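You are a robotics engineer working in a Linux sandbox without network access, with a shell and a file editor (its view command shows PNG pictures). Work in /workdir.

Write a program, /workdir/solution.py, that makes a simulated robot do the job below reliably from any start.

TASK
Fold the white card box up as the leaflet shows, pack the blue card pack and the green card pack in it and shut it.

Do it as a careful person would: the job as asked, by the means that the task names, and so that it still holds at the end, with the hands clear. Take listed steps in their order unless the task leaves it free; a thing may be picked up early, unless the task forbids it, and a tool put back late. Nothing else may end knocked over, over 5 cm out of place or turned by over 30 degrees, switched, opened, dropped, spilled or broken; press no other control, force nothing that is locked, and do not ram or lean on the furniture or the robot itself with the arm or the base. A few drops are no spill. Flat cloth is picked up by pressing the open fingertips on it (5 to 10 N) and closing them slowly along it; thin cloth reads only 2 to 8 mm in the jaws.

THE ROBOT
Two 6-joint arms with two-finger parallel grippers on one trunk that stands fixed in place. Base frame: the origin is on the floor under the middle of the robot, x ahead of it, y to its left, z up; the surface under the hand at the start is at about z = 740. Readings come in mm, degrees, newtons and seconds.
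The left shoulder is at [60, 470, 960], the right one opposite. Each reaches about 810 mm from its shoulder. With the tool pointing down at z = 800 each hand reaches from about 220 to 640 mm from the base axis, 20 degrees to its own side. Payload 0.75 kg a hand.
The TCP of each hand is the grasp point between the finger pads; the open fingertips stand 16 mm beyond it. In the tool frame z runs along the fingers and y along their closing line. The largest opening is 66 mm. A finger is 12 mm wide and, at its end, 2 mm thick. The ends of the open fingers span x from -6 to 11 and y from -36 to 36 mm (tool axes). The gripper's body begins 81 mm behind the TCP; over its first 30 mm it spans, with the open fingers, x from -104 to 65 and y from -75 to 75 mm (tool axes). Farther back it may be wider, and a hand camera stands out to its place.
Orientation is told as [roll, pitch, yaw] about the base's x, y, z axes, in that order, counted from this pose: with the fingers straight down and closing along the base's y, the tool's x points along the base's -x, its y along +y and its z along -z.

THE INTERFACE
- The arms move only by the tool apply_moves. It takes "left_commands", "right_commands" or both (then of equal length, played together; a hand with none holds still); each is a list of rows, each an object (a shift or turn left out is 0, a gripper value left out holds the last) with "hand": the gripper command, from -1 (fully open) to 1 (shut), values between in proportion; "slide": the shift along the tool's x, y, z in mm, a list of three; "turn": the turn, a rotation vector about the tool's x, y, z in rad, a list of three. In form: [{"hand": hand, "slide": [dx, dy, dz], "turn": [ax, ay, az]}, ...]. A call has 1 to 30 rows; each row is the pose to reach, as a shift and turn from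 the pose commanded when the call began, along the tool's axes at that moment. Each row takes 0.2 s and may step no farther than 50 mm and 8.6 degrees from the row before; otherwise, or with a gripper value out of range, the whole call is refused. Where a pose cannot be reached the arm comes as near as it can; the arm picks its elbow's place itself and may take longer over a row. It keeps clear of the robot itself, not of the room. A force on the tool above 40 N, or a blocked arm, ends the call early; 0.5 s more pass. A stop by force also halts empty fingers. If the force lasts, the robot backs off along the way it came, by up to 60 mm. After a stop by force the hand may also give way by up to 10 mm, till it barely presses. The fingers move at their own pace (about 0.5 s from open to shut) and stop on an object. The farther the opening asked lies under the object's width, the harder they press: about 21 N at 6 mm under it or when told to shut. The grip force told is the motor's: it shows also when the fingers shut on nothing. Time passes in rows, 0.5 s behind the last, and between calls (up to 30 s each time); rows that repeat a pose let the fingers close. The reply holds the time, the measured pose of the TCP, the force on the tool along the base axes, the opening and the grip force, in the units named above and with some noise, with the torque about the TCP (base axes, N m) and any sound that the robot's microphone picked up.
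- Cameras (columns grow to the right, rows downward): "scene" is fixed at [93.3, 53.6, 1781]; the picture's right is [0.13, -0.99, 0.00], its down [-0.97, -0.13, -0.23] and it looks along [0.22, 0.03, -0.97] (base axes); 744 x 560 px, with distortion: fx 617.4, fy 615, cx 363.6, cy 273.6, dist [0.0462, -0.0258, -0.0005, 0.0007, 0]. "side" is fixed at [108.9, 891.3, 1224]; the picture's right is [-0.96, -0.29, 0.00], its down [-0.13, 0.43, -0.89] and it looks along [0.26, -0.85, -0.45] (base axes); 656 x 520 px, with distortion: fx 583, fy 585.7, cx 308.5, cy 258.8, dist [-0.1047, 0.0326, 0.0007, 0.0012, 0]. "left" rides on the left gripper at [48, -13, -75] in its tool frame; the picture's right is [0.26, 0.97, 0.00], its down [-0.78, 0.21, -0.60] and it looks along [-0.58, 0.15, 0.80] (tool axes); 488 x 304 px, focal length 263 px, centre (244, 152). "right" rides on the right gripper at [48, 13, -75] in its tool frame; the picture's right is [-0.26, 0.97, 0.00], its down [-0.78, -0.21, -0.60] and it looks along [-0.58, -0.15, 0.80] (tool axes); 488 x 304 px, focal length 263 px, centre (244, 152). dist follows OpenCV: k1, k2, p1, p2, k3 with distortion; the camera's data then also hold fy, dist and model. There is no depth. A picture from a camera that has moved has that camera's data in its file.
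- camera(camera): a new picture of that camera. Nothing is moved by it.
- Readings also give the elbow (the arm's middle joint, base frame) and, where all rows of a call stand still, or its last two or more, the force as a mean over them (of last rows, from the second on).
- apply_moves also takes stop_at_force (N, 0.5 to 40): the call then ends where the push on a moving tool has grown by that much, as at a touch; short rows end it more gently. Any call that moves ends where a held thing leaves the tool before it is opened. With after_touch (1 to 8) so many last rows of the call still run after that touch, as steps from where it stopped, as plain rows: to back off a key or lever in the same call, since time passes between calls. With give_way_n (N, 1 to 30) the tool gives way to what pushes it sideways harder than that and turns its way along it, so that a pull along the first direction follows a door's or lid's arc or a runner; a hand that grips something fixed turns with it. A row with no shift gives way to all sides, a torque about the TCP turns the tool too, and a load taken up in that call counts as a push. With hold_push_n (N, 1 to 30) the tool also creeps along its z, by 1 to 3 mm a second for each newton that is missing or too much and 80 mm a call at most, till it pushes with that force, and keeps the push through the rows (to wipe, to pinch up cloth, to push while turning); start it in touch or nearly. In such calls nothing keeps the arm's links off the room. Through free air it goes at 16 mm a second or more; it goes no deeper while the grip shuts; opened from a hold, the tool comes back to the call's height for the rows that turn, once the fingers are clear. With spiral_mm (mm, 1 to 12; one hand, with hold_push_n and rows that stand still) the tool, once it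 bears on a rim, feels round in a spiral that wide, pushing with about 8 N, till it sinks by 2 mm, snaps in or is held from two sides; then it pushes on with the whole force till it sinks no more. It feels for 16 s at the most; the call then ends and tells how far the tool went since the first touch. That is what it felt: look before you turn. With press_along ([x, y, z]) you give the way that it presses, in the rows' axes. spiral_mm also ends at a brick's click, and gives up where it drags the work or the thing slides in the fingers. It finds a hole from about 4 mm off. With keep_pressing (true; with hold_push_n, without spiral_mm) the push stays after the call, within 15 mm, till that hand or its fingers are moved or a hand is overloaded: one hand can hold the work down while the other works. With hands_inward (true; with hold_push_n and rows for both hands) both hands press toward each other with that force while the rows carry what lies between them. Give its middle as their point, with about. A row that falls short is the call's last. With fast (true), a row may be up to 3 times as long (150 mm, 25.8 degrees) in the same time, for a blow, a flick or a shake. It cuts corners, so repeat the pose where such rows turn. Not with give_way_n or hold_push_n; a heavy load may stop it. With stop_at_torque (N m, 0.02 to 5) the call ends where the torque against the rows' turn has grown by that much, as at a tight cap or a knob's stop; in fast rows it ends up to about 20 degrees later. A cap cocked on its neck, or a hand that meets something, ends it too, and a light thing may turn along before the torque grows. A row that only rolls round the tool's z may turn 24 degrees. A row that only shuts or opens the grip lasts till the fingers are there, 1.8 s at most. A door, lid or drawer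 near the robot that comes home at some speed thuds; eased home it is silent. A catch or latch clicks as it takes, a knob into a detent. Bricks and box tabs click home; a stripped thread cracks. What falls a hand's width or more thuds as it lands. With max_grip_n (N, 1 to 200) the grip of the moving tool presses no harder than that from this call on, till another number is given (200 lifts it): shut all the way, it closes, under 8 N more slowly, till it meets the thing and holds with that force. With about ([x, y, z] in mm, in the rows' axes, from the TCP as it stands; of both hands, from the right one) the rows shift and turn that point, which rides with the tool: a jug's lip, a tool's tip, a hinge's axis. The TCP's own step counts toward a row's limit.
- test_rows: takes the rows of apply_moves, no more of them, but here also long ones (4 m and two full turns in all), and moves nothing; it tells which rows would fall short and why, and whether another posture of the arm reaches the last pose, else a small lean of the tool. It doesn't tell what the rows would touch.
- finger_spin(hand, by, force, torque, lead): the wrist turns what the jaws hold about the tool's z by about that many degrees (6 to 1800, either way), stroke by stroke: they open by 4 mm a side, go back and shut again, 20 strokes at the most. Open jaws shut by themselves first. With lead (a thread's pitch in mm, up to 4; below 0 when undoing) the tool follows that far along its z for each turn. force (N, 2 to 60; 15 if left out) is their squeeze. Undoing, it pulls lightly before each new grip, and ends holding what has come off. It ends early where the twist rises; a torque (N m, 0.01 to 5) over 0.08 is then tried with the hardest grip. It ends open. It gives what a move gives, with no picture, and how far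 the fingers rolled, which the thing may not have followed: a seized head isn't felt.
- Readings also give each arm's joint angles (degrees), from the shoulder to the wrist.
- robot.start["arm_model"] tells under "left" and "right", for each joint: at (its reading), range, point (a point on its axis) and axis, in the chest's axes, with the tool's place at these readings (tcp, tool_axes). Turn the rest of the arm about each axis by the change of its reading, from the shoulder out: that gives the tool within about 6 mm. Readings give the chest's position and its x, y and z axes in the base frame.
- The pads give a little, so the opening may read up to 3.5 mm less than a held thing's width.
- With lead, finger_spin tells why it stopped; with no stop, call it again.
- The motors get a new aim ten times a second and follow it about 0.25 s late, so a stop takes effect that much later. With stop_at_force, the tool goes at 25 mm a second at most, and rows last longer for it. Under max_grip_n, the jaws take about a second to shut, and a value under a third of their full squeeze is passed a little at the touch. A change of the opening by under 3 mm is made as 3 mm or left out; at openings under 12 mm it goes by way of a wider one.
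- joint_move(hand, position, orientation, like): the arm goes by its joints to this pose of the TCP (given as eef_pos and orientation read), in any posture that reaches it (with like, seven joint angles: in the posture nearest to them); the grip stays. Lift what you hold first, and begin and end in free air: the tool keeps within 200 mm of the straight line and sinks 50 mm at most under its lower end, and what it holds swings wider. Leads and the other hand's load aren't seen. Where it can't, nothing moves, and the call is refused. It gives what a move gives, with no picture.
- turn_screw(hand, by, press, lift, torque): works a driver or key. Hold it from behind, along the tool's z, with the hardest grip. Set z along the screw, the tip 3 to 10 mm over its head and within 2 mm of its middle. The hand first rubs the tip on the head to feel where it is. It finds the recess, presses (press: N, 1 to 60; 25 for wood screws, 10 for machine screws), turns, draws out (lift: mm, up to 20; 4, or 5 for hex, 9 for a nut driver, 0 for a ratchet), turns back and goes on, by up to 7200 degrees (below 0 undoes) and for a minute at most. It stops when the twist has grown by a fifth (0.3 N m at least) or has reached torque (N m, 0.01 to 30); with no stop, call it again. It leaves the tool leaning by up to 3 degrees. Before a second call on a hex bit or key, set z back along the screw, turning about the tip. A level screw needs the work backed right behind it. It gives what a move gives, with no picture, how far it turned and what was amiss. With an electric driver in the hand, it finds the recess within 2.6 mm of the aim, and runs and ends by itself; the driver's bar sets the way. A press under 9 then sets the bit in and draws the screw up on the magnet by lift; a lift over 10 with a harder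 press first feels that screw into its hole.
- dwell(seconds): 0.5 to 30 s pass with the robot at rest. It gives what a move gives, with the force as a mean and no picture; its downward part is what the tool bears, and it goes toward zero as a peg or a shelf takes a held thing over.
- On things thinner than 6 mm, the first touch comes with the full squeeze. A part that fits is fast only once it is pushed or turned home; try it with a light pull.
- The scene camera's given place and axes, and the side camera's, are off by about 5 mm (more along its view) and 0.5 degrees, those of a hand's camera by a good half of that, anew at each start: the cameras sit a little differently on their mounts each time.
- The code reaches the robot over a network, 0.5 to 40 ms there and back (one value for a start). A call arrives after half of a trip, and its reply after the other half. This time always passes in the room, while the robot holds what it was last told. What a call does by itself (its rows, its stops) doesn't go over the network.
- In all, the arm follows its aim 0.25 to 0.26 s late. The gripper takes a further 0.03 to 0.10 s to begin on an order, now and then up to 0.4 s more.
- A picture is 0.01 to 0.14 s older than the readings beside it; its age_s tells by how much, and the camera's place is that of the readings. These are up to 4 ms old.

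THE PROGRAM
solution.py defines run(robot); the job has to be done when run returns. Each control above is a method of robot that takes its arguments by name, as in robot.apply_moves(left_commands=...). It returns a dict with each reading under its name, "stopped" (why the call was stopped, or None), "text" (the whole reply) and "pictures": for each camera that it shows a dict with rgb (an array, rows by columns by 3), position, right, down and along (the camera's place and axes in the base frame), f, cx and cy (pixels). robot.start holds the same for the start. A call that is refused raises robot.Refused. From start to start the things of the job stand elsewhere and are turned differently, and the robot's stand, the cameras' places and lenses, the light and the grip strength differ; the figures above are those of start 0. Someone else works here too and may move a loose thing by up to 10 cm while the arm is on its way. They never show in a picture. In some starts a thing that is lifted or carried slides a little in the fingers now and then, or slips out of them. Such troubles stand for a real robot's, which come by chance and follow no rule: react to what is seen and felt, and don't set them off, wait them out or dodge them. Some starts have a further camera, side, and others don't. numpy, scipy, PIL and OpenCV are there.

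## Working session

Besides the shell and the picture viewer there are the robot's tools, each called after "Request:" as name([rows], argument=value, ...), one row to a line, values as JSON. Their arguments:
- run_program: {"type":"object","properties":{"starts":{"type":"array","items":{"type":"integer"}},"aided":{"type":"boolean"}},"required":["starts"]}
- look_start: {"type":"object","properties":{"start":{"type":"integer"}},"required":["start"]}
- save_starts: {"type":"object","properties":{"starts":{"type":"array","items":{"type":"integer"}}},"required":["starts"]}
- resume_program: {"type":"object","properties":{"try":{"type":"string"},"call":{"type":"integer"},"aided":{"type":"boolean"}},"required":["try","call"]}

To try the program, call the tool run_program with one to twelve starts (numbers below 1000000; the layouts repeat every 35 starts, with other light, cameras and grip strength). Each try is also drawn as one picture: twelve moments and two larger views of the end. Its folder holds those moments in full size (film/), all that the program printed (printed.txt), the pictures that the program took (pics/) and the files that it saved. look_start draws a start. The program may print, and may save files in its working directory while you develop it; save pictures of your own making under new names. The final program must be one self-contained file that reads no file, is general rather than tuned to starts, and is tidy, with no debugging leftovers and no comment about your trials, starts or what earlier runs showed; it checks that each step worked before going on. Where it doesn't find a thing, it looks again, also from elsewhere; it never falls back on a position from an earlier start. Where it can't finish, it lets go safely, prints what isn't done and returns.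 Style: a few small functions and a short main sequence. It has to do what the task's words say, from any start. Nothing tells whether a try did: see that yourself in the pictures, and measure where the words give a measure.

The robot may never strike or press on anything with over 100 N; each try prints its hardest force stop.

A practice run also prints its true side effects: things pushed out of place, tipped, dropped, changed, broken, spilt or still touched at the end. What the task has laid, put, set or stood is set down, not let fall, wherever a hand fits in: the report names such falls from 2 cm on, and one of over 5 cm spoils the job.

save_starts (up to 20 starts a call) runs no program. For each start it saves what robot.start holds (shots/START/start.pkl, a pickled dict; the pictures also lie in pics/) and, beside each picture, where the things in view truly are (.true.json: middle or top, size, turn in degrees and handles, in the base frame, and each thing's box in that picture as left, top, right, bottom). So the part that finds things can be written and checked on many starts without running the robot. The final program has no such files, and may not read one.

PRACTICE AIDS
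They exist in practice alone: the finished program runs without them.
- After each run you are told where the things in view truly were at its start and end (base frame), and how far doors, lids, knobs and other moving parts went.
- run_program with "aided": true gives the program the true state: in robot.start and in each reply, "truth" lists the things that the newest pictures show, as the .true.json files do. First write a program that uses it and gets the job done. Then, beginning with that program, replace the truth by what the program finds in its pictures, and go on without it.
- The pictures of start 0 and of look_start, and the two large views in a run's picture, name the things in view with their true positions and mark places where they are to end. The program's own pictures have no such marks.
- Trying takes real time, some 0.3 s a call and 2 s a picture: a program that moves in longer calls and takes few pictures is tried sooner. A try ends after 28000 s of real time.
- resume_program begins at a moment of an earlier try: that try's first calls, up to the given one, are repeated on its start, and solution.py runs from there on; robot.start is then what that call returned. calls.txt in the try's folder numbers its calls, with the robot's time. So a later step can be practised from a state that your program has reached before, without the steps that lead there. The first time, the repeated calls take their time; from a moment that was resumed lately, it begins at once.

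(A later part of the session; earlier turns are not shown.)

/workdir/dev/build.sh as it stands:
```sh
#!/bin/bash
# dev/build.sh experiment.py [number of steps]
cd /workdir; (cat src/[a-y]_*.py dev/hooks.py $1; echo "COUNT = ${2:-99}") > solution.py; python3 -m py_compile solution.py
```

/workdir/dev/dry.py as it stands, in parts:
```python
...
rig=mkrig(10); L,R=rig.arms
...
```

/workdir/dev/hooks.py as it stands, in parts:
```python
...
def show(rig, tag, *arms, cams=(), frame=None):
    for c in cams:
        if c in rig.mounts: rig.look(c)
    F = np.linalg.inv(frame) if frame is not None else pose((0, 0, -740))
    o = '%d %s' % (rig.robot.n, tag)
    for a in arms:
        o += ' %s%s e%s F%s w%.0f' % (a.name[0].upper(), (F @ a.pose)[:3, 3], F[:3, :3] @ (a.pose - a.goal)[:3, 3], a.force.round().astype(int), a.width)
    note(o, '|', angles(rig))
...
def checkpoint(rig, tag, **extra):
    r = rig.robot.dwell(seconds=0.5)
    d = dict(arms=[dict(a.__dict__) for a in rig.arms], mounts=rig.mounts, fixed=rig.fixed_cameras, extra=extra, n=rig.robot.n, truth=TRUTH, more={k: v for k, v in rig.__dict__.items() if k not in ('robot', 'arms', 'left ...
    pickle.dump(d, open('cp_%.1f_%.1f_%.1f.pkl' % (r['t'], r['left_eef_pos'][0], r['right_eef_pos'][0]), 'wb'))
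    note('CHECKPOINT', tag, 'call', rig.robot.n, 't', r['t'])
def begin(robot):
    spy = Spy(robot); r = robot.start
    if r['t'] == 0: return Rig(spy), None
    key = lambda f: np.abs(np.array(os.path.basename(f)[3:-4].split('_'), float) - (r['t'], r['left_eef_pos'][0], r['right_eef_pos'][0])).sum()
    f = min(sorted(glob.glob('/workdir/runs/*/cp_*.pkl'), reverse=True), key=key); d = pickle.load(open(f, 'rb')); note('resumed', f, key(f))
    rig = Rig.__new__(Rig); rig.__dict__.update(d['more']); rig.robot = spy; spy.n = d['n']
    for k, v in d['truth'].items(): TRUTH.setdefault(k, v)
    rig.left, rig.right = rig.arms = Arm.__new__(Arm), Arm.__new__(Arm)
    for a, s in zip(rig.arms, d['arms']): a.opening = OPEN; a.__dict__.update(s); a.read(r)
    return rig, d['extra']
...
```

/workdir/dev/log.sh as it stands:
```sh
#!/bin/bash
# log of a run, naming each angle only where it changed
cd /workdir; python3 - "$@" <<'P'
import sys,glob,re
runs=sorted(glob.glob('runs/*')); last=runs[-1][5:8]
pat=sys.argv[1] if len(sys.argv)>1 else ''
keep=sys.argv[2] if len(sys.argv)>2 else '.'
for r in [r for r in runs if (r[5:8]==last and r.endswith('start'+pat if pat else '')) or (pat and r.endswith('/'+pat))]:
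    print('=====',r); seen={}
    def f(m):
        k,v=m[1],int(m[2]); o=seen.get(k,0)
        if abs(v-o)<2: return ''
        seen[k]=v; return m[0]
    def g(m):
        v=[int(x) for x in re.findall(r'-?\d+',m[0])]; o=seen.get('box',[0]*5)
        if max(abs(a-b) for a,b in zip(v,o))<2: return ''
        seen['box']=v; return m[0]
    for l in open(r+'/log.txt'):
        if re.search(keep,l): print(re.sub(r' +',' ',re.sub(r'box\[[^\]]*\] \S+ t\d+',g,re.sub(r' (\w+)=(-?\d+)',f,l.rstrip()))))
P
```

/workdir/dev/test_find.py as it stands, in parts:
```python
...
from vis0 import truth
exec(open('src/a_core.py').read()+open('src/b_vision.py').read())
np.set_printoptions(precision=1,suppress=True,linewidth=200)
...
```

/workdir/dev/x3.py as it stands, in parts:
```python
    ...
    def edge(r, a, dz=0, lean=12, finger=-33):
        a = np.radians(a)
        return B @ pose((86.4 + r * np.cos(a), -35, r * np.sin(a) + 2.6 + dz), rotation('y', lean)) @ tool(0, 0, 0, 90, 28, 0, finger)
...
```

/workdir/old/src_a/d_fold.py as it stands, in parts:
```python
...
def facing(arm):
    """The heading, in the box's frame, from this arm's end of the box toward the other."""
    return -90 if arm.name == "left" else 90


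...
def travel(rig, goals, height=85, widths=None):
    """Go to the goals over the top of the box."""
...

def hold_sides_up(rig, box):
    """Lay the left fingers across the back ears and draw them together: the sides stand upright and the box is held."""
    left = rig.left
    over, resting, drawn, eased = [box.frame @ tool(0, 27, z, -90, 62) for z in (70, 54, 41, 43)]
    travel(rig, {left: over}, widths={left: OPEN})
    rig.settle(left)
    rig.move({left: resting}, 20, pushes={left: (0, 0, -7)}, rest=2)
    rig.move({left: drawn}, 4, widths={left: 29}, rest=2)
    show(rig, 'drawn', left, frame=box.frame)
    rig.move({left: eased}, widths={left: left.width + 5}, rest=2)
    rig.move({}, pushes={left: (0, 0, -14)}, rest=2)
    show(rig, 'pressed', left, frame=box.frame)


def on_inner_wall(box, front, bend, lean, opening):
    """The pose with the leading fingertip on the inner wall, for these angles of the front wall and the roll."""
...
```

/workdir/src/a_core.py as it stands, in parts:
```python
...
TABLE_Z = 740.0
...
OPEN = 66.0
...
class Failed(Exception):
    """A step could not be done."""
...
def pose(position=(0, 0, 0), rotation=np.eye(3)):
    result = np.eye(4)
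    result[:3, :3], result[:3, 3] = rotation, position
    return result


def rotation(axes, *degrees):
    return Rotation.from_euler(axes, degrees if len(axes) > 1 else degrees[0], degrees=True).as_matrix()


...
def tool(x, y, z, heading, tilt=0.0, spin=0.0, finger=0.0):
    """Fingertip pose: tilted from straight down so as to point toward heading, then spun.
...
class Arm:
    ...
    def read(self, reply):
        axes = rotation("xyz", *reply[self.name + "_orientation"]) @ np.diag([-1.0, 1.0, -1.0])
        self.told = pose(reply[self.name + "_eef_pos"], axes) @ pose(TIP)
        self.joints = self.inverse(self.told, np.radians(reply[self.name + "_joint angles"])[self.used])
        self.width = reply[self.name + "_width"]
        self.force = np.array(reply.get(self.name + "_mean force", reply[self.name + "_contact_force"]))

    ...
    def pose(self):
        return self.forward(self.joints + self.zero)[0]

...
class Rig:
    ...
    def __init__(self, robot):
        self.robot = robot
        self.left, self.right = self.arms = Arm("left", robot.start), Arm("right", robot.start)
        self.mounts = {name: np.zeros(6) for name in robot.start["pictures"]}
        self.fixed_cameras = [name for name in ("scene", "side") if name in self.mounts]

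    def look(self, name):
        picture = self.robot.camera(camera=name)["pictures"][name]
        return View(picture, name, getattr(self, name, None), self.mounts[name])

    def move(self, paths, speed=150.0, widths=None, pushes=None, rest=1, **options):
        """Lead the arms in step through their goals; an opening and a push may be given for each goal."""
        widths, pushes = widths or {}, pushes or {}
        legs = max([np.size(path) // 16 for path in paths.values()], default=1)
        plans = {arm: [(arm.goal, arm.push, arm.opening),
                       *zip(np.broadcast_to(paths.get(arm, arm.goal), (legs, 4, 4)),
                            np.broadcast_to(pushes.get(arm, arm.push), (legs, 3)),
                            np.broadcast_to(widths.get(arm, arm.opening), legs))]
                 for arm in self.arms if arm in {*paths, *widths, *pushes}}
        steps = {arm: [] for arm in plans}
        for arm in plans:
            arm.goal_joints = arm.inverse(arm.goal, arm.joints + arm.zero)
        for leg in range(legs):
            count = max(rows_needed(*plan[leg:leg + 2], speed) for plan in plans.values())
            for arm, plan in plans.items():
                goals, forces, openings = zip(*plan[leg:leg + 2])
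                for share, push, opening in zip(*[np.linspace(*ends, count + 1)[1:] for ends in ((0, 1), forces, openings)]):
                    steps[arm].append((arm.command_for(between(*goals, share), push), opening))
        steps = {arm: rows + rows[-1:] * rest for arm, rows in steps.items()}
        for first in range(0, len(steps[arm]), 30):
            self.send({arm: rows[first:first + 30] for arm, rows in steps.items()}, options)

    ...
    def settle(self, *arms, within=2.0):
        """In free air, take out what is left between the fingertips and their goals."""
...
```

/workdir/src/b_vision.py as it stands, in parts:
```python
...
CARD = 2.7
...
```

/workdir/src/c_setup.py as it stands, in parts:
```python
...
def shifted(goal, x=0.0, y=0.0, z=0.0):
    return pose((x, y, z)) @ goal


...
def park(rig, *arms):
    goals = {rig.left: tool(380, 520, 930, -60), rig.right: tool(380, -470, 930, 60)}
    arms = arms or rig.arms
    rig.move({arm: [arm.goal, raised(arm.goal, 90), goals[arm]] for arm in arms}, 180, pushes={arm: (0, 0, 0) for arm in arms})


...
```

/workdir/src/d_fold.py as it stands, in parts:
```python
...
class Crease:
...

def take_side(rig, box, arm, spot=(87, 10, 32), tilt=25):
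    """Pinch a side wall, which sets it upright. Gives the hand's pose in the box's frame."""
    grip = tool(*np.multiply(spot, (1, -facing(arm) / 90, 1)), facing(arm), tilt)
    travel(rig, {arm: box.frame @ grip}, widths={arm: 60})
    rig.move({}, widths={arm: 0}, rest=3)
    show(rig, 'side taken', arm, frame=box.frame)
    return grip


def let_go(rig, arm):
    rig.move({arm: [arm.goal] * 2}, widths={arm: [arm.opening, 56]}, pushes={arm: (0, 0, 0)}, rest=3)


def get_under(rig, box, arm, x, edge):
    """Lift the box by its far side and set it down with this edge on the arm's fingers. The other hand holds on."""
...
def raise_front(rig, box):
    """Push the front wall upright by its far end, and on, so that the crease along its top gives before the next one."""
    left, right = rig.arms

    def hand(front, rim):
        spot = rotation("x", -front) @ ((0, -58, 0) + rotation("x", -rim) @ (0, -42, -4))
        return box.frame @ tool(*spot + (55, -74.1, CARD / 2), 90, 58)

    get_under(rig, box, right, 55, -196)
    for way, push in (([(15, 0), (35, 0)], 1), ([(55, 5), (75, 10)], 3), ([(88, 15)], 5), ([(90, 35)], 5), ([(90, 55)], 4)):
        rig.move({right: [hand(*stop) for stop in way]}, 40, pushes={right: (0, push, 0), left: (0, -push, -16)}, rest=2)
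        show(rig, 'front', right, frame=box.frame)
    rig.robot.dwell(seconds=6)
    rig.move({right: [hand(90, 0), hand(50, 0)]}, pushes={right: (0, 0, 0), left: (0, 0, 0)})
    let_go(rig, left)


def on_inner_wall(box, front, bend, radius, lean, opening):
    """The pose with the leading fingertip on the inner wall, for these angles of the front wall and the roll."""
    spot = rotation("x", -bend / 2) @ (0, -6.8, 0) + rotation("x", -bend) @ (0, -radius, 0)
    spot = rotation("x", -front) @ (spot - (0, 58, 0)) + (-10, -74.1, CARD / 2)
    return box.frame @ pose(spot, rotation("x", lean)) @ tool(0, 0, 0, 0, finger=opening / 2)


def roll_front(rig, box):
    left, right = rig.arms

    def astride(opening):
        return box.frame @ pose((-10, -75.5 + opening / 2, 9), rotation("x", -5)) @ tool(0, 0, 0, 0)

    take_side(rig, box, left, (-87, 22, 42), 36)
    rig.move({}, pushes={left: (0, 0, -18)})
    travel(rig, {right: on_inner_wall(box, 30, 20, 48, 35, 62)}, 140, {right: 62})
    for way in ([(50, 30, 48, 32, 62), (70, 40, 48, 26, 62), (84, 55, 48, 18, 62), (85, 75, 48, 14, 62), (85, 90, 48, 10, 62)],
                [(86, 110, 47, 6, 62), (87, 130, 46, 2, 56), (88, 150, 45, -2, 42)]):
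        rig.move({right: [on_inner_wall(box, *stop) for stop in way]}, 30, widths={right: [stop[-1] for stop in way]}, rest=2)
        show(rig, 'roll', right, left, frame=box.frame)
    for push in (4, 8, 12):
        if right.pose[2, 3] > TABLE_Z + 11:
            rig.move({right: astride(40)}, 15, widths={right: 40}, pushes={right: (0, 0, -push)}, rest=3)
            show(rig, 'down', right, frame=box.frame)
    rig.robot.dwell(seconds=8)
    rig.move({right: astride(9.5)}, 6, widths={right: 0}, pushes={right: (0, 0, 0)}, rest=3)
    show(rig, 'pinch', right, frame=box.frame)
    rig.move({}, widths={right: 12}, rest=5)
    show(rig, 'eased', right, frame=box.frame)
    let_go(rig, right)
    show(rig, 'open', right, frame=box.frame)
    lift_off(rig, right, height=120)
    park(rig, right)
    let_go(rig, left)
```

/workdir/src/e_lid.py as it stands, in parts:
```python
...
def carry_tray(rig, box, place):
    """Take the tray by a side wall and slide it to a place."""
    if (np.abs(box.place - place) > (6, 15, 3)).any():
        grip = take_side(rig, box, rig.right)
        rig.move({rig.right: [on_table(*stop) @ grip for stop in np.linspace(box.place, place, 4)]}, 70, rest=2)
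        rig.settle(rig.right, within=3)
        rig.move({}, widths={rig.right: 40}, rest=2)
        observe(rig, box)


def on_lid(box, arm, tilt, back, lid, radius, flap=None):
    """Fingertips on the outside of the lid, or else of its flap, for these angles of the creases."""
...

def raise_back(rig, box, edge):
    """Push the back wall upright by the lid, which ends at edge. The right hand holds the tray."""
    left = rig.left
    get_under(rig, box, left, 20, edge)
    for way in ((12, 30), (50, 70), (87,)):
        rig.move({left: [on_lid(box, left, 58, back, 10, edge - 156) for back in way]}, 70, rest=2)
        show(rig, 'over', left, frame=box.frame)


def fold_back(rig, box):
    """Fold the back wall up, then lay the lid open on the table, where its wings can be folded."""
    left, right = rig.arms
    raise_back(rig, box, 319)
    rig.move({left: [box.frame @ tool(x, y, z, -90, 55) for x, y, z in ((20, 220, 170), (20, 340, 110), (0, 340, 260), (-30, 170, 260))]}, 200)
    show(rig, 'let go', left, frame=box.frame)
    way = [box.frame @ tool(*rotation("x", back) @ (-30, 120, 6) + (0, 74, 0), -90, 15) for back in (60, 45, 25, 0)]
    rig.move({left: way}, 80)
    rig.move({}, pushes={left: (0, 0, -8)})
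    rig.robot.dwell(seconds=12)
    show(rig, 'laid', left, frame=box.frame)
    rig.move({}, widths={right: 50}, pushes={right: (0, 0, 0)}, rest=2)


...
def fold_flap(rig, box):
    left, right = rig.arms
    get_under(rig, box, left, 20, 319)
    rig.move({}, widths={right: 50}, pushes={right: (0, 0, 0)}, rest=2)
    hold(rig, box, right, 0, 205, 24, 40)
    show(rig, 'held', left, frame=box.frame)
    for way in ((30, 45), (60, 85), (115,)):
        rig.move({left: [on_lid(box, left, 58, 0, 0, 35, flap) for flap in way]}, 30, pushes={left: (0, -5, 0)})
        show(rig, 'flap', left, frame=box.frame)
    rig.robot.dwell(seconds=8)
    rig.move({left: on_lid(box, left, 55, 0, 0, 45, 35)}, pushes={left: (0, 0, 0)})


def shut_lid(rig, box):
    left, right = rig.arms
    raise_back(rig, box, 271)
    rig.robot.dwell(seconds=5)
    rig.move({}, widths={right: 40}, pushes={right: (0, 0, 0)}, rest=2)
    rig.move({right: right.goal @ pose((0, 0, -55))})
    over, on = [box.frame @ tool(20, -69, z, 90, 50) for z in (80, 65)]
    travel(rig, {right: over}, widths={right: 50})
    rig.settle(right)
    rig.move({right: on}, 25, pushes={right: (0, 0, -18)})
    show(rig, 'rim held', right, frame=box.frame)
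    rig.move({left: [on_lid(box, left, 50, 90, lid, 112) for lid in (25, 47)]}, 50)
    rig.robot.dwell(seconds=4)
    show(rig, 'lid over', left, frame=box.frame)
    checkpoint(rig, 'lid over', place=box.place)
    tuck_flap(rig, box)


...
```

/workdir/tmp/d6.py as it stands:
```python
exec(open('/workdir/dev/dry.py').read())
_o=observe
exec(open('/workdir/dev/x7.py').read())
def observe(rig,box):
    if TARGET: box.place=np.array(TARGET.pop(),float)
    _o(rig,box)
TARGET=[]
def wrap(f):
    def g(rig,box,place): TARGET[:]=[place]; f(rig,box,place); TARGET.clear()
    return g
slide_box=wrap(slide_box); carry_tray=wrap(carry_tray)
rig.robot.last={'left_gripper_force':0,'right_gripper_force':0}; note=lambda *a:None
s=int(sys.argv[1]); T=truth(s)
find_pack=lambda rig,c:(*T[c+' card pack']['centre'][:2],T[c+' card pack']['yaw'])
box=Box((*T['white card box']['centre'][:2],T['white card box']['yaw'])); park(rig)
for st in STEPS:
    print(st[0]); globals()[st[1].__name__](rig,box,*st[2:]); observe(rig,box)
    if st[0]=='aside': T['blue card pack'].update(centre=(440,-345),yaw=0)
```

```bash
cd /workdir && python3 - <<'P'
s=open('src/d_fold.py').read()
s=s.replace('''    get_under(rig, box, right, 55, -196)
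''','''    take_side(rig, box, left, -1)
    let_go(rig, left)
    get_under(rig, box, right, 55, -196)
''')
s=s.replace("def take_side(rig, box, arm, spot=(87, 10, 32), tilt=25):","def take_side(rig, box, arm, side=1):")
s=s.replace("grip = tool(*np.multiply(spot, (1, -facing(arm) / 90, 1)), facing(arm), tilt)","grip = tool(86.4 * side, -facing(arm) / 9, 32, facing(arm), 25)")
s=s.replace("+ (-10, -74.1, CARD / 2)","+ (0, -74.1, CARD / 2)").replace("pose((-10, -75.5 + opening / 2, 9)","pose((0, -75.5 + opening / 2, 11)")
s=s.replace('''def on_inner_wall''','''def hold_sides_up(rig, box):
    """Lay the left fingers across the back ears and draw them together: the sides stand upright and the box is held."""
    left = rig.left
    over, resting, drawn = [box.frame @ tool(0, 27, z, -90, 62) for z in (66, 50, 44)]
    travel(rig, {left: over}, widths={left: OPEN})
    rig.settle(left)
    rig.move({left: resting}, 20, pushes={left: (0, 0, -7)}, rest=2)
    show(rig, 'resting', left, frame=box.frame)
    rig.move({left: drawn}, 4, widths={left: 48}, rest=2)
    show(rig, 'drawn', left, frame=box.frame)
    rig.move({}, pushes={left: (0, 0, -14)}, rest=2)
    show(rig, 'pressed', left, frame=box.frame)


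def on_inner_wall''')
s=s.replace('''    take_side(rig, box, left, (-87, 22, 42), 36)
    rig.move({}, pushes={left: (0, 0, -18)})
''','''    hold_sides_up(rig, box)
''')
s=s.replace("TABLE_Z + 11:","TABLE_Z + 14:").replace("astride(40)}, 15, widths={right: 40}","astride(29)}, 15, widths={right: 29}")
s=s.replace('''    park(rig, right)
    let_go(rig, left)
''','''    park(rig, right)
''')
open('src/d_fold.py','w').write(s)
s=open('src/e_lid.py').read()
s=s.replace('''def raise_back(rig, box, edge):
    """Push the back wall upright by the lid, which ends at edge. The right hand holds the tray."""
    left = rig.left
    get_under(rig, box, left, 20, edge)
''','''def raise_back(rig, box, edge):
    """Push the back wall upright, with the left fingers under the lid, which ends at edge."""
    left = rig.left
''')
s=s.replace("    raise_back(rig, box, 319)\n","    get_under(rig, box, left, 20, 319)\n    raise_back(rig, box, 319)\n")
s=s.replace("rig.move({}, widths={right: 50}, pushes={right: (0, 0, 0)}, rest=2)","let_go(rig, right)").replace("rig.move({}, widths={rig.right: 40}, rest=2)","let_go(rig, rig.right)")
i=s.index('def shut_lid')
s=s[:i]+'''def astride_hinge(box, lid, tilt, opening):
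    """The left hand with its upper finger on the lid and its lower one behind the back wall."""
    spot = rotation("x", 90 + lid) @ (0, 48, -CARD / 2) + (0, 74.1, 58 + CARD / 2)
    return box.frame @ tool(*spot, -90, tilt, 90, -opening / 2)


def shut_lid(rig, box):
    left, right = rig.arms
    get_under(rig, box, left, 20, 271)
    let_go(rig, right)
    before, against = [box.frame @ tool(0, y, 28, 90, 56) for y in (-100, -79)]
    travel(rig, {right: before}, widths={right: OPEN})
    rig.move({right: against}, 40)
    raise_back(rig, box, 271)
    rig.move({left: astride_hinge(box, -3, 58, 20)}, 40, widths={left: 20})
    show(rig, 'spun', left, frame=box.frame)
    for way in ([(5, 56), (25, 50)], [(45, 45), (62, 41)]):
        rig.move({left: [astride_hinge(box, *stop, 59) for stop in way]}, 25, widths={left: 59}, pushes={left: (0, -3, -2), right: (0, 3, 0)}, rest=2)
        show(rig, 'lid', left, right, frame=box.frame)
    rig.robot.dwell(seconds=6)
    show(rig, 'lid over', left, frame=box.frame, cams=['side'])
    checkpoint(rig, 'lid over', place=box.place)
    tuck_flap(rig, box)


def tuck_flap(rig, box):
    left, right = rig.arms
    round_flap = [box.frame @ tool(10, -120, z, 90, 52) for z in (45, 135)]
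    rig.move({right: round_flap + [on_lid(box, right, 50, 90, 60, 28, 20)]}, 80, widths={right: 40}, pushes={right: (0, 0, 0), left: (0, 0, -2)})
    show(rig, 'right up', right, left, frame=box.frame)
    for lid, flap, push in ((62, 70, 0), (62, 90, 2), (62, 110, 4), (69, 108, 4), (75, 104, 4)):
        rig.move({right: on_lid(box, right, 50, 90, lid, 30, flap)}, 20, pushes={right: (0, push, 0), left: (0, -push, -2)}, rest=2)
        show(rig, 'tuck', right, left, frame=box.frame)
    rig.move({right: [shifted(right.goal, y=-15, z=4), shifted(right.goal, y=-15, z=55)]}, 50, pushes={right: (0, 0, 0), left: (0, 0, 0)})
    show(rig, 'released', right, frame=box.frame, cams=['side'])
    rig.move({right: [on_lid(box, right, 40, 90, lid, 118) for lid in (62, 80, 91)]}, 30, rest=2)
    show(rig, 'down', right, frame=box.frame)
    rig.move({}, pushes={right: (0, 0, -8)}, rest=4)
    show(rig, 'press', right, frame=box.frame)
    rig.robot.dwell(seconds=8)
    rig.move({left: left.goal @ pose((0, 6, -40))})
'''
open('src/e_lid.py','w').write(s)
P
python3 tmp/d6.py 10 | sed -n '/^front$/,$p' | grep -v table; dev/build.sh dev/x7.py
```

```text
front
roll
back
far wing
    beside {'Lleaf': 9}
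    held {'hands': 10}
    .. {'hands': 11}
near wing
    held {'hands': 10}
    .. {'hands': 11}
flap
pack
    over spot {'Rlimit': 10}
    set {'Rlimit': 9}
    put {'Rlimit': 9}
shut
```

Request:
resume_program(try="034_start0", call=166, aided=true)

```text
start 0: the program ran to its end; ended at 955 s after 220 calls; force stops 0; side effects: none; picture: runs/041_start0/film.png
truly, at the start (base frame, mm): white card box middle [316.0, 9.0, 741.0], turned -10.0 degrees; blue card pack middle [341.0, -277.0, 748.0], turned 79.0 degrees; white card box inside top [316.0, 11.0, 743.0], turned -10.0 degrees; green card pack middle [415.0, 431.0, 748.0], turned -54.0 degrees; white card box wall top middle [293.0, -125.0, 741.0], turned to -0.0 degrees (shut 90.0, open 0.0); white card box front wall middle [298.0, -93.0, 741.0], turned to -0.0 degrees (shut 90.0, open 0.0); white card box inner wall middle [288.0, -156.0, 741.0], turned to -0.0 degrees (shut 90.0, open 0.0); white card box right front ear middle [413.0, -109.0, 741.0], turned to -0.0 degrees (shut 90.0, open 0.0); white card box lid middle [349.0, 208.0, 741.0], turned to -0.0 degrees (shut 90.0, open 0.0); white card box right side middle [430.0, -10.0, 741.0], turned to -0.0 degrees (shut 90.0, open 0.0); white card box back wall middle [333.0, 111.0, 741.0], turned to -0.0 degrees (shut 90.0, open 0.0); white card box left front ear middle [185.0, -70.0, 741.0], turned to -0.0 degrees (shut 90.0, open 0.0); white card box right lid wing middle [452.0, 194.0, 741.0], turned to 0.0 degrees (shut 90.0, open 0.0); white card box lid flap middle [365.0, 300.0, 741.0], turned to 0.0 degrees (shut 90.0, open 0.0); white card box left lid wing middle [247.0, 228.0, 741.0], turned to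 0.0 degrees (shut 90.0, open 0.0); white card box right back ear middle [446.0, 89.0, 741.0], turned to 0.0 degrees (shut 90.0, open 0.0)
truly, at the end (base frame, mm): white card box middle [364.0, -3.0, 741.0], turned 2.0 degrees; blue card pack middle [401.0, -18.0, 751.0], turned 87.0 degrees; white card box inside top [363.0, -2.0, 743.0], turned 2.0 degrees; green card pack middle [329.0, -20.0, 751.0], turned -81.0 degrees; corner carton middle [660.0, -455.0, 762.0], turned -94.0 degrees; wax tin middle [660.0, -350.0, 767.0], turned -79.0 degrees; white card box wall top middle [368.0, -131.0, 768.0], turned to 54.6 degrees (shut 90.0, open 0.0); white card box inner wall middle [367.0, -111.0, 791.0], turned to 59.3 degrees (shut 90.0, open 0.0); white card box lid flap middle [359.0, 128.0, 935.0], turned to 69.5 degrees (shut 90.0, open 0.0); staple carton middle [660.0, -240.0, 762.0], turned -103.0 degrees; white card box front wall middle [367.0, -104.0, 753.0], turned to 23.6 degrees (shut 90.0, open 0.0); chalk tub middle [740.0, 530.0, 777.0], turned -96.0 degrees; white card box lid middle [359.0, 126.0, 854.0], turned to 17.8 degrees (shut 90.0, open 0.0); paste tub middle [760.0, -450.0, 777.0], turned -82.0 degrees; white card box right front ear middle [433.0, -76.0, 777.0], turned to 81.3 degrees (shut 90.0, open 0.0); white card box left front ear middle [300.0, -77.0, 777.0], turned to 89.2 degrees (shut 90.0, open 0.0)
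truly, parts that move: white card box wall top turns from 90 (shut) to 0 (open) degrees: -0 at the start, -0 to 97.1 on the way, 54.6 at the end; white card box front wall turns from 90 (shut) to 0 (open) degrees: -0 at the start, -0 to 90.5 on the way, 23.6 at the end; white card box inner wall turns from 90 (shut) to 0 (open) degrees: -0 at the start, -0 to 109.8 on the way, 59.3 at the end; white card box right front ear turns from 90 (shut) to 0 (open) degrees: -0 at the start, -0 to 93.4 on the way, 81.3 at the end; white card box lid turns from 90 (shut) to 0 (open) degrees: -0 at the start, -2.3 to 35.5 on the way, 17.8 at the end; white card box right side turns from 90 (shut) to 0 (open) degrees: -0 at the start, -0 to 91 on the way, 73.9 at the end; white card box back wall turns from 90 (shut) to 0 (open) degrees: -0 at the start, -0.1 to 103.9 on the way, 87.6 at the end; white card box left front ear turns from 90 (shut) to 0 (open) degrees: -0 at the start, -0 to 94.7 on the way, 89.2 at the end
```

```bash
cd /workdir && dev/log.sh | grep -v -E 'observe \| *$| pry |beside|pried|lifted' | sed -n '1,/CHECKPOINT back/p;/CHECKPOINT pack/,$p' | cut -c1-200
```

```text
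===== runs/041_start0
resumed /workdir/runs/034_start0/cp_412.1_369.7_379.0.pkl 0.20000000000004547
168 side taken L[-83.2 12.2 31.3] e[ 3.2 2.2 -0.7] F[0 0 3] w2 | box[361 -4 741] 2 t0 SF=72 SN=88 eFF=81 eNF=89 eFB=82 eNB=89
171 side taken L[88.7 11. 31.6] e[ 2.3 1. -0.4] F[0 1 6] w2 | box[358 -5 741] 2 t0 SF=89 SN=82
176 under R[ 56.8 -182.4 10.1] e[ 1.8 -0.4 1.1] F[-2 -3 1] w24 L[88.9 13. 32. ] e[2.5 3. 0. ] F[-1 3 22] w2 | box[358 -1 741] 0 t0 SF=89 F=10 rim=6 in=5
177 front R[ 56. -158.2 55.4] e[ 1. 0.2 -0. ] F[ 4 0 -4] w24 | F=29 rim=10 in=9
178 front R[ 50.5 -92.7 100.4] e[-4.5 4.1 1.5] F[ 0 -1 -2] w24 | eFF=88 F=75 rim=8 in=7
179 front R[ 47.9 -62.1 104.2] e[-7.1 8.5 3.1] F[-3 -3 2] w24 | eFF=90 eNF=91 F=90
180 front R[ 50. -48. 98.9] e[-5. 5.3 2.9] F[-3 -6 2] w24 | rim=20 in=13
181 front R[ 50.6 -37.2 90.1] e[-4.4 4.8 3.4] F[-4 -6 3] w24 | eNF=94 rim=39
187 observe | F=51 rim=21 in=1
CHECKPOINT front call 188 t 463.1
191 resting L[ 3.3 25.3 54. ] e[ 3.3 -1.7 4. ] F[-2 3 13] w64 | SF=80 SN=86 eFF=81 eNF=89 eFB=86 eNB=92
192 drawn L[ 1.8 24.6 48.9] e[ 1.8 -2.4 4.9] F[-4 3 14] w48 | SF=89 SN=91 eFF=86 eFB=88
193 pressed L[ 2.3 24.4 48.6] e[ 2.3 -2.6 4.6] F[-2 2 21] w47 | eNB=94
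195 roll R[ 0.8 -57. 66.5] e[0.8 0.5 3.3] F[-4 -4 2] w62 L[ 2.4 24.2 48.6] e[ 2.4 -2.8 4.6] F[ 0 0 20] w47 | eFF=90 F=90 rim=65 in=12
196 roll R[ 0.5 -63.2 27.8] e[0.5 3.6 3.9] F[-2 -2 3] w42 L[ 1.8 23.7 48.7] e[ 1.8 -3.3 4.7] F[-1 0 21] w47 | F=88 rim=95 in=47
197 down R[ 0. -62.4 10.7] e[ 0. -1.4 -0.3] F[-3 -5 5] w29 | rim=97 in=63
199 pinch R[ 0.6 -71.1 11.6] e[ 0.6 -0.3 0.6] F[3 3 0] w9 | F=90 rim=70 in=110
200 eased R[ -0.1 -69.7 11.7] e[-0.1 1. 0.7] F[2 3 0] w13 | in=106
201 open R[ -0.2 -70.3 11.3] e[-0.2 0.4 0.3] F[ 2 3 -1] w56 | 
CHECKPOINT roll call 207 t 516.7
209 side taken R[84.9 -8.9 33.5] e[-1.5 1.1 1.5] F[1 1 1] w2 | box[356 -2 742] 0 t0 eFB=82 eNB=89
214 under L[ 21.1 303.3 9.4] e[ 1.1 -1.7 0.4] F[1 1 0] w24 R[ 86.2 -10.1 33.2] e[-0.2 -0.1 1.2] F[ 0 -1 18] w2 | box[356 -5 742] 1 t0 SF=89 B=4 lid=4
215 over L[ 22.3 251.6 133.5] e[ 2.3 -0.8 2.2] F[ 0 0 -3] w24 | B=28 lid=13 flap=3
216 over L[ 21.7 128.4 216.2] e[1.7 1.2 0.7] F[-3 2 1] w24 | eFF=86 eNF=87 eFB=88 F=52 rim=54 in=59 B=66
217 over L[ 21.8 64.2 222.1] e[1.8 2. 0.4] F[-2 2 0] w24 | B=84 lid=11
218 let go L[-28.5 170.9 260.7] e[1.5 0.9 0.7] F[-1 2 -1] w24 | SN=84 eFB=83 B=29 flap=1
221 laid L[-29.7 194.1 5.3] e[ 0.3 0.1 -0.7] F[ 1 -2 6] w24 | 
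CHECKPOINT back call 226 t 572.8
CHECKPOINT pack call 350 t 841.1
352 side taken R[85. -8.8 32.2] e[-1.4 1.2 0.2] F[0 0 1] w2 | box[351 -8 741] 1 t0 SF=89 eFF=86
357 under L[ 23. 254.5 11.1] e[ 3. -2.5 2.1] F[-2 0 2] w24 R[84.2 -9.3 32.1] e[-2.2 0.7 0.1] F[-3 -3 19] w2 | box[350 -10 741] 1 t0 B=11
361 over L[ 22.6 214.7 102.7] e[ 2.6 -0.9 2.3] F[ 0 0 -3] w24 | box[352 30 742] 1 t0 SF=82 eFF=82 F=11 rim=70 in=69 B=45 lid=4
362 over L[ 22.7 120.8 169.9] e[2.7 1.9 1.6] F[ 0 1 -2] w24 | SF=80 eFB=88 B=83 lid=7
363 over L[ 24.2 70.1 175.3] e[4.2 2.1 1.3] F[-2 3 1] w24 | box[352 30 748] 0 t5 eFF=86 eFB=92 F=16 B=91 lid=13
364 spun L[ 2.9 83.8 101.9] e[2.9 0.6 3.2] F[0 1 4] w21 | box[352 31 741] 0 t0 eFF=82 eFB=109 eNB=112 F=11 B=94 lid=28
365 lid L[ 4.3 73.9 87.8] e[ 4.3 -0.1 7. ] F[-1 5 3] w59 R[ 1.6 -75.8 31.5] e[1.6 3.2 3.5] F[-1 -3 3] w66 | box[354 25 741] 0 t0 eFF=90 eNF=90 eFB=127 eNB=127 F=14 rim=78 in=75 B=102 lid=26 wF=82 wN=8
366 lid L[ 8.5 46.2 85.1] e[ 8.5 -8.4 21.4] F[-3 7 18] w60 R[ -3.2 -72. 31.5] e[-3.2 7. 3.5] F[-2 -2 2] w66 | box[359 1 741] 0 t0 eFF=93 eNF=93 eFB=136 eNB=136 in=82 B=104 lid=30 wF=64 wN=64
368 lid over L[ 8.5 46.2 85.1] e[ 8.5 -8.4 21.4] F[-3 7 18] w60 | eFB=134 eNB=134 lid=34 wF=60 wN=60
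CHECKPOINT lid over call 369 t 887.9
370 right up R[ 18. -71.9 137.5] e[-2. 0.6 1.3] F[-3 -2 0] w40 L[ 8. 47.9 79.6] e[ 8. -6.7 15.8] F[-1 4 15] w59 | SF=76 SN=76 eFF=81 rim=57 in=60 B=102
371 tuck R[ 19.2 -69.7 109.7] e[-0.8 2.4 3.4] F[1 0 2] w40 L[ 8.1 48.2 79.1] e[ 8.1 -6.4 15.4] F[-2 4 16] w58 | eNF=89 F=24 flap=91
372 tuck R[ 19.5 -63.5 100.8] e[-0.5 1. 1.8] F[-2 -4 2] w40 L[ 8.2 48.4 79.1] e[ 8.2 -6.2 15.3] F[-1 5 16] w58 | flap=95
373 tuck R[ 19.3 -54.7 95.2] e[-0.7 0.2 0.4] F[-2 -5 -1] w40 L[ 8.2 48.4 79.2] e[ 8.2 -6.2 15.5] F[-2 8 16] w58 | eFB=132 eNB=132 lid=36 flap=107
374 tuck R[ 16.2 -53.2 81.9] e[-3.8 6.1 2.9] F[ 1 -1 1] w40 L[ 8.5 47.7 79.2] e[ 8.5 -6.9 15.4] F[-2 6 15] w58 | flap=97
375 tuck R[ 14. -53.3 69.4] e[-6. 9.4 4.3] F[1 1 1] w40 L[ 8.5 47.6 79.2] e[ 8.5 -7. 15.4] F[-1 5 14] w58 | flap=68
377 released R[ 19. -78.7 119.9] e[-0.7 -1. -0.3] F[ 1 0 -3] w40 | rim=54 flap=64
378 down R[ 20.9 -44.6 63.7] e[ 0.9 -0.6 1.4] F[1 0 1] w40 | box[365 -3 741] 2 t0 eFB=135 eNB=135 lid=30 wF=66 flap=103
379 press R[ 16.8 -49.5 52.1] e[ -3.2 -5.5 -10.2] F[ 1 -1 1] w40 | eFB=132 eNB=132 lid=33 wN=66 flap=90
384 observe | lid=18 flap=70
CHECKPOINT shut call 385 t 924.6
386 end | 
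```

```bash
cd /workdir && python3 - <<'P'
s=open('src/a_core.py').read()
s=s.replace('''        self.fixed_cameras = [name for name in ("scene", "side") if name in self.mounts]
''','''        self.fixed_cameras = [name for name in ("scene", "side") if name in self.mounts]
        self.clicks = 0

    def read(self, reply):
        for arm in self.arms:
            arm.read(reply)
        self.clicks += "".join(re.findall(r"heard:.*", reply["text"])).count("click")

    def wait(self, seconds):
        self.read(self.robot.dwell(seconds=seconds))
''')
s=s.replace('''**options)
        for arm in self.arms:
            arm.read(reply)
''','''**options)
        self.read(reply)
''')
open('src/a_core.py','w').write(s)
import re
for f in ('src/d_fold.py','src/e_lid.py'):
    s=open(f).read()
    s=re.sub(r'rig\.robot\.dwell\(seconds=(\d+)\)',r'rig.wait(\1)',s)
    open(f,'w').write(s)
s=open('src/d_fold.py').read()
i=s.index("    rig.move({}, widths={right: 12}, rest=5)")
j=s.index("    let_go(rig, right)\n    show(rig, 'open'")
s=s[:i]+'''    for grip in (12, 8, 5):
        if right.pose[2, 3] > TABLE_Z + 6:
            rig.move({}, pushes={right: (0, 0, -24)}, rest=6, max_grip_n=grip)
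            show(rig, 'stroke %d' % grip, right, frame=box.frame)
    rig.wait(3)
    rig.move({}, pushes={right: (0, 0, 0)}, max_grip_n=200)
'''+s[j:]
s=s.replace('''    park(rig, right)
''','''    park(rig, right)
    if not rig.clicks: raise Failed('no click')
''')
open('src/d_fold.py','w').write(s)
P
dev/build.sh dev/x7.py
```

```text
(no output)
```

Request:
resume_program(try="041_start0", call=188, aided=true)

```text
start 0: the program crashed; ended at 468 s after 1 calls; force stops 0; side effects: none; picture: runs/042_start0/film.png
truly, at the start (base frame, mm): white card box middle [316.0, 9.0, 741.0], turned -10.0 degrees; blue card pack middle [341.0, -277.0, 748.0], turned 79.0 degrees; white card box inside top [316.0, 11.0, 743.0], turned -10.0 degrees; green card pack middle [415.0, 431.0, 748.0], turned -54.0 degrees; white card box wall top middle [293.0, -125.0, 741.0], turned to -0.0 degrees (shut 90.0, open 0.0); white card box front wall middle [298.0, -93.0, 741.0], turned to -0.0 degrees (shut 90.0, open 0.0); white card box inner wall middle [288.0, -156.0, 741.0], turned to -0.0 degrees (shut 90.0, open 0.0); white card box right front ear middle [413.0, -109.0, 741.0], turned to -0.0 degrees (shut 90.0, open 0.0); white card box lid middle [349.0, 208.0, 741.0], turned to -0.0 degrees (shut 90.0, open 0.0); white card box right side middle [430.0, -10.0, 741.0], turned to -0.0 degrees (shut 90.0, open 0.0); white card box back wall middle [333.0, 111.0, 741.0], turned to -0.0 degrees (shut 90.0, open 0.0); white card box left front ear middle [185.0, -70.0, 741.0], turned to -0.0 degrees (shut 90.0, open 0.0); white card box right lid wing middle [452.0, 194.0, 741.0], turned to 0.0 degrees (shut 90.0, open 0.0); white card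 box lid flap middle [365.0, 300.0, 741.0], turned to 0.0 degrees (shut 90.0, open 0.0); white card box left lid wing middle [247.0, 228.0, 741.0], turned to 0.0 degrees (shut 90.0, open 0.0); white card box right back ear middle [446.0, 89.0, 741.0], turned to 0.0 degrees (shut 90.0, open 0.0)
truly, at the end (base frame, mm): white card box middle [359.0, -2.0, 742.0], turned 0.0 degrees; blue card pack middle [420.0, -432.0, 748.0], turned 1.0 degrees; white card box inside top [359.0, 0.0, 743.0], turned 0.0 degrees; green card pack middle [415.0, 431.0, 748.0], turned -54.0 degrees; white card box right back ear middle [420.0, 74.0, 774.0], turned to 81.9 degrees (shut 90.0, open 0.0); white card box left back ear middle [297.0, 69.0, 774.0], turned to 89.3 degrees (shut 90.0, open 0.0); white card box back wall middle [358.0, 101.0, 742.0], turned to 0.0 degrees (shut 90.0, open 0.0); white card box right side middle [449.0, -1.0, 770.0], turned to 82.1 degrees (shut 90.0, open 0.0); white card box left side middle [268.0, -3.0, 770.0], turned to 81.8 degrees (shut 90.0, open 0.0); white card box left front ear middle [298.0, -73.0, 774.0], turned to 89.3 degrees (shut 90.0, open 0.0); white card box right front ear middle [421.0, -76.0, 774.0], turned to 81.6 degrees (shut 90.0, open 0.0); white card box front wall middle [359.0, -94.0, 764.0], turned to 50.6 degrees (shut 90.0, open 0.0); white card box wall top middle [359.0, -114.0, 790.0], turned to 20.9 degrees (shut 90.0, open 0.0); white card box inner wall middle [360.0, -123.0, 820.0], turned to 1.4 degrees (shut 90.0, open 0.0); white card box lid middle [357.0, 199.0, 742.0], turned to -0.0 degrees (shut 90.0, open 0.0); white card box right lid wing middle [461.0, 204.0, 742.0], turned to 0.1 degrees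 (shut 90.0, open 0.0)
truly, parts that move: white card box wall top turns from 90 (shut) to 0 (open) degrees: -0 at the start, -0 to 40.5 on the way, 20.9 at the end; white card box front wall turns from 90 (shut) to 0 (open) degrees: -0 at the start, -0 to 90.5 on the way, 50.6 at the end; white card box inner wall turns from 90 (shut) to 0 (open) degrees: -0 at the start, -0 to 13.3 on the way, 1.4 at the end; white card box right front ear turns from 90 (shut) to 0 (open) degrees: -0 at the start, -0 to 90.2 on the way, 81.6 at the end; white card box lid turns from 90 (shut) to 0 (open) degrees: -0 at the start, -0 to -0 on the way, -0 at the end; white card box right side turns from 90 (shut) to 0 (open) degrees: -0 at the start, -0 to 91 on the way, 82.1 at the end; white card box back wall turns from 90 (shut) to 0 (open) degrees: -0 at the start, -0 to 0.4 on the way, 0 at the end; white card box left front ear turns from 90 (shut) to 0 (open) degrees: -0 at the start, -0 to 94.7 on the way, 89.3 at the end
Traceback (most recent call last):
  File "solution.py", line 1030, in run
    STEPS[i][1](rig, box, *STEPS[i][2:]); observe(rig, box)
    ~~~~~~~~~~~^^^^^^^^^^^^^^^^^^^^^^^^^
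  File "solution.py", line 749, in roll_front
    hold_sides_up(rig, box)
    ~~~~~~~~~~~~~^^^^^^^^^^
  File "solution.py", line 726, in hold_sides_up
    travel(rig, {left: over}, widths={left: OPEN})
    ~~~~~~^^^^^^^^^^^^^^^^^^^^^^^^^^^^^^^^^^^^^^^^
  File "solution.py", line 516, in travel
    rig.move({arm: [raised(arm.goal, height), raised(goal, height), goal] for arm, goal in goals.items()}, widths=widths)
    ~~~~~~~~^^^^^^^^^^^^^^^^^^^^^^^^^^^^^^^^^^^^^^^^^^^^^^^^^^^^^^^^^^^^^^^^^^^^^^^^^^^^^^^^^^^^^^^^^^^^^^^^^^^^^^^^^^^^^
  File "solution.py", line 188, in move
    self.send({arm: rows[first:first + 30] for arm, rows in steps.items()}, options)
    ~~~~~~~~~^^^^^^^^^^^^^^^^^^^^^^^^^^^^^^^^^^^^^^^^^^^^^^^^^^^^^^^^^^^^^^^^^^^^^^^
  File "solution.py", line 970, in send
    ok = _send(rig, *a)
  File "solution.py", line 193, in send
    self.read(reply)
    ~~~~~~~~~^^^^^^^
  File "solution.py", line 159, in read
    self.clicks += "".join(re.findall(r"heard:.*", reply["text"])).count("click")
    ^^^^^^^^^^^
AttributeError: 'Rig' object has no attribute 'clicks'
```

```bash
cd /workdir && dev/log.sh | grep -v -E 'observe \| *$| pry |beside|pried|lifted' | sed -n '1,/CHECKPOINT back/p;/CHECKPOINT pack/,$p' | cut -c1-200
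```

```text
===== runs/042_start0
resumed /workdir/runs/041_start0/cp_463.1_369.7_378.5.pkl 0.30000000000001137
```

```bash
cd /workdir && sed -i "s/rig = Rig.__new__(Rig); rig.__dict__.update(d\['more'\])/rig = Rig.__new__(Rig); rig.clicks = 0; rig.__dict__.update(d['more'])/" dev/hooks.py && dev/build.sh dev/x7.py && grep -c "rig.clicks = 0" solution.py
```

```text
1
```

Request:
resume_program(try="041_start0", call=188, aided=true)

```text
start 0: the program ran to its end; ended at 521 s after 21 calls; force stops 0; side effects: order box right back ear is still touched; order box left back ear is still touched; picture: runs/043_start0/film.png
truly, at the start (base frame, mm): white card box middle [316.0, 9.0, 741.0], turned -10.0 degrees; blue card pack middle [341.0, -277.0, 748.0], turned 79.0 degrees; white card box inside top [316.0, 11.0, 743.0], turned -10.0 degrees; green card pack middle [415.0, 431.0, 748.0], turned -54.0 degrees; white card box wall top middle [293.0, -125.0, 741.0], turned to -0.0 degrees (shut 90.0, open 0.0); white card box front wall middle [298.0, -93.0, 741.0], turned to -0.0 degrees (shut 90.0, open 0.0); white card box inner wall middle [288.0, -156.0, 741.0], turned to -0.0 degrees (shut 90.0, open 0.0); white card box right front ear middle [413.0, -109.0, 741.0], turned to -0.0 degrees (shut 90.0, open 0.0); white card box lid middle [349.0, 208.0, 741.0], turned to -0.0 degrees (shut 90.0, open 0.0); white card box right side middle [430.0, -10.0, 741.0], turned to -0.0 degrees (shut 90.0, open 0.0); white card box back wall middle [333.0, 111.0, 741.0], turned to -0.0 degrees (shut 90.0, open 0.0); white card box left front ear middle [185.0, -70.0, 741.0], turned to -0.0 degrees (shut 90.0, open 0.0); white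 card box right lid wing middle [452.0, 194.0, 741.0], turned to 0.0 degrees (shut 90.0, open 0.0); white card box lid flap middle [365.0, 300.0, 741.0], turned to 0.0 degrees (shut 90.0, open 0.0); white card box left lid wing middle [247.0, 228.0, 741.0], turned to 0.0 degrees (shut 90.0, open 0.0); white card box right back ear middle [446.0, 89.0, 741.0], turned to 0.0 degrees (shut 90.0, open 0.0)
truly, at the end (base frame, mm): white card box middle [358.0, -2.0, 744.0], turned 0.0 degrees; blue card pack middle [420.0, -432.0, 748.0], turned 1.0 degrees; white card box inside top [358.0, -1.0, 745.0], turned 0.0 degrees; green card pack middle [415.0, 431.0, 748.0], turned -54.0 degrees; white card box left back ear middle [302.0, 65.0, 770.0], turned to 97.3 degrees (shut 90.0, open 0.0); white card box right back ear middle [414.0, 69.0, 770.0], turned to 89.8 degrees (shut 90.0, open 0.0); white card box back wall middle [358.0, 101.0, 741.0], turned to 1.6 degrees (shut 90.0, open 0.0); white card box right side middle [444.0, -1.0, 773.0], turned to 91.9 degrees (shut 90.0, open 0.0); white card box left side middle [273.0, -2.0, 773.0], turned to 91.9 degrees (shut 90.0, open 0.0); white card box inner wall middle [358.0, -82.0, 805.0], turned to 65.8 degrees (shut 90.0, open 0.0); white card box left front ear middle [302.0, -73.0, 773.0], turned to 89.3 degrees (shut 90.0, open 0.0); white card box front wall middle [358.0, -94.0, 769.0], turned to 51.9 degrees (shut 90.0, open 0.0); white card box wall top middle [359.0, -110.0, 796.0], turned to 47.5 degrees (shut 90.0, open 0.0); white card box lid middle [358.0, 199.0, 741.0], turned to -0.0 degrees (shut 90.0, open 0.0); white card box right lid wing middle [462.0, 203.0, 742.0], turned to 0.1 degrees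 (shut 90.0, open 0.0); white card box left lid wing middle [254.0, 202.0, 742.0], turned to 0.4 degrees (shut 90.0, open 0.0)
truly, parts that move: white card box wall top turns from 90 (shut) to 0 (open) degrees: -0 at the start, -0 to 81.4 on the way, 47.5 at the end; white card box front wall turns from 90 (shut) to 0 (open) degrees: -0 at the start, -0 to 90.4 on the way, 51.9 at the end; white card box inner wall turns from 90 (shut) to 0 (open) degrees: -0 at the start, -0 to 110.9 on the way, 65.8 at the end; white card box right front ear turns from 90 (shut) to 0 (open) degrees: -0 at the start, -0 to 90 on the way, 88.6 at the end; white card box lid turns from 90 (shut) to 0 (open) degrees: -0 at the start, -0 to -0 on the way, -0 at the end; white card box right side turns from 90 (shut) to 0 (open) degrees: -0 at the start, -0 to 91.9 on the way, 91.9 at the end; white card box back wall turns from 90 (shut) to 0 (open) degrees: -0 at the start, -0 to 1.8 on the way, 1.6 at the end; white card box left front ear turns from 90 (shut) to 0 (open) degrees: -0 at the start, -0 to 90 on the way, 89.3 at the end
```

```bash
cd /workdir && dev/log.sh | grep -v -E 'observe \| *$| pry |beside|pried|lifted' | sed -n '1,/CHECKPOINT back/p;/CHECKPOINT pack/,$p' | cut -c1-200
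```

```text
===== runs/043_start0
resumed /workdir/runs/041_start0/cp_463.1_369.7_378.5.pkl 0.30000000000001137
191 resting L[ 1.9 25.5 53.9] e[ 1.9 -1.5 3.9] F[-2 2 13] w64 | box[359 -2 741] 0 t0 SF=81 SN=86 eFF=81 eNF=89 eFB=86 eNB=93 F=51 rim=21
192 drawn L[ 1.2 23.6 48.4] e[ 1.2 -3.4 4.4] F[-1 1 12] w46 | SF=91 SN=92 eFF=88 eFB=88 eNB=95
193 pressed L[ 0.9 23.7 48.2] e[ 0.9 -3.3 4.2] F[-1 1 19] w45 | 
195 roll R[ 0.6 -56.9 66.3] e[0.6 0.6 3.2] F[-3 -4 3] w62 L[ 0.9 23.7 47.9] e[ 0.9 -3.3 3.9] F[ 0 0 19] w45 | eFF=90 F=90 rim=66 in=12
196 roll R[ 0.1 -62.4 28.2] e[0.1 4.4 4.3] F[-2 -2 4] w42 L[ 1. 23.4 48.4] e[ 1. -3.6 4.4] F[-1 1 21] w46 | F=88 rim=79 in=63
197 down R[ 0.8 -62.7 10.2] e[ 0.8 -1.7 -0.8] F[-3 -6 5] w28 | rim=81 in=80
199 pinch R[ 1.6 -70.9 9.5] e[ 1.6 -0.2 -1.5] F[ 4 6 -2] w9 | F=90 rim=69 in=111
200 stroke 12 R[ 1.5 -71. 9.1] e[ 1.5 -0.3 -1.9] F[ 6 7 12] w9 | 
201 stroke 8 R[ 1.4 -71.1 9.2] e[ 1.4 -0.4 -1.8] F[ 4 5 10] w9 | 
202 stroke 5 R[ -0.7 -71.3 6.8] e[-0.7 -0.6 -4.2] F[5 7 7] w10 | 
205 open R[ -2.3 -72.6 8.5] e[-2.3 -1.9 -2.5] F[ 1 2 -2] w56 | F=88 rim=65 in=90
FAILED no click
209 failed L[ 0.8 23.2 47.9] e[ 0.8 -3.8 3.9] F[ 0 -1 18] w44 R[ 14.6 -459.1 190.3] e[-2.1 2.3 0.3] F[ 0 -1 -2] w56 | box[358 -2 744] 0 t2 eFB=90 eNB=97 F=52 rim=48 in=66 B=2
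```

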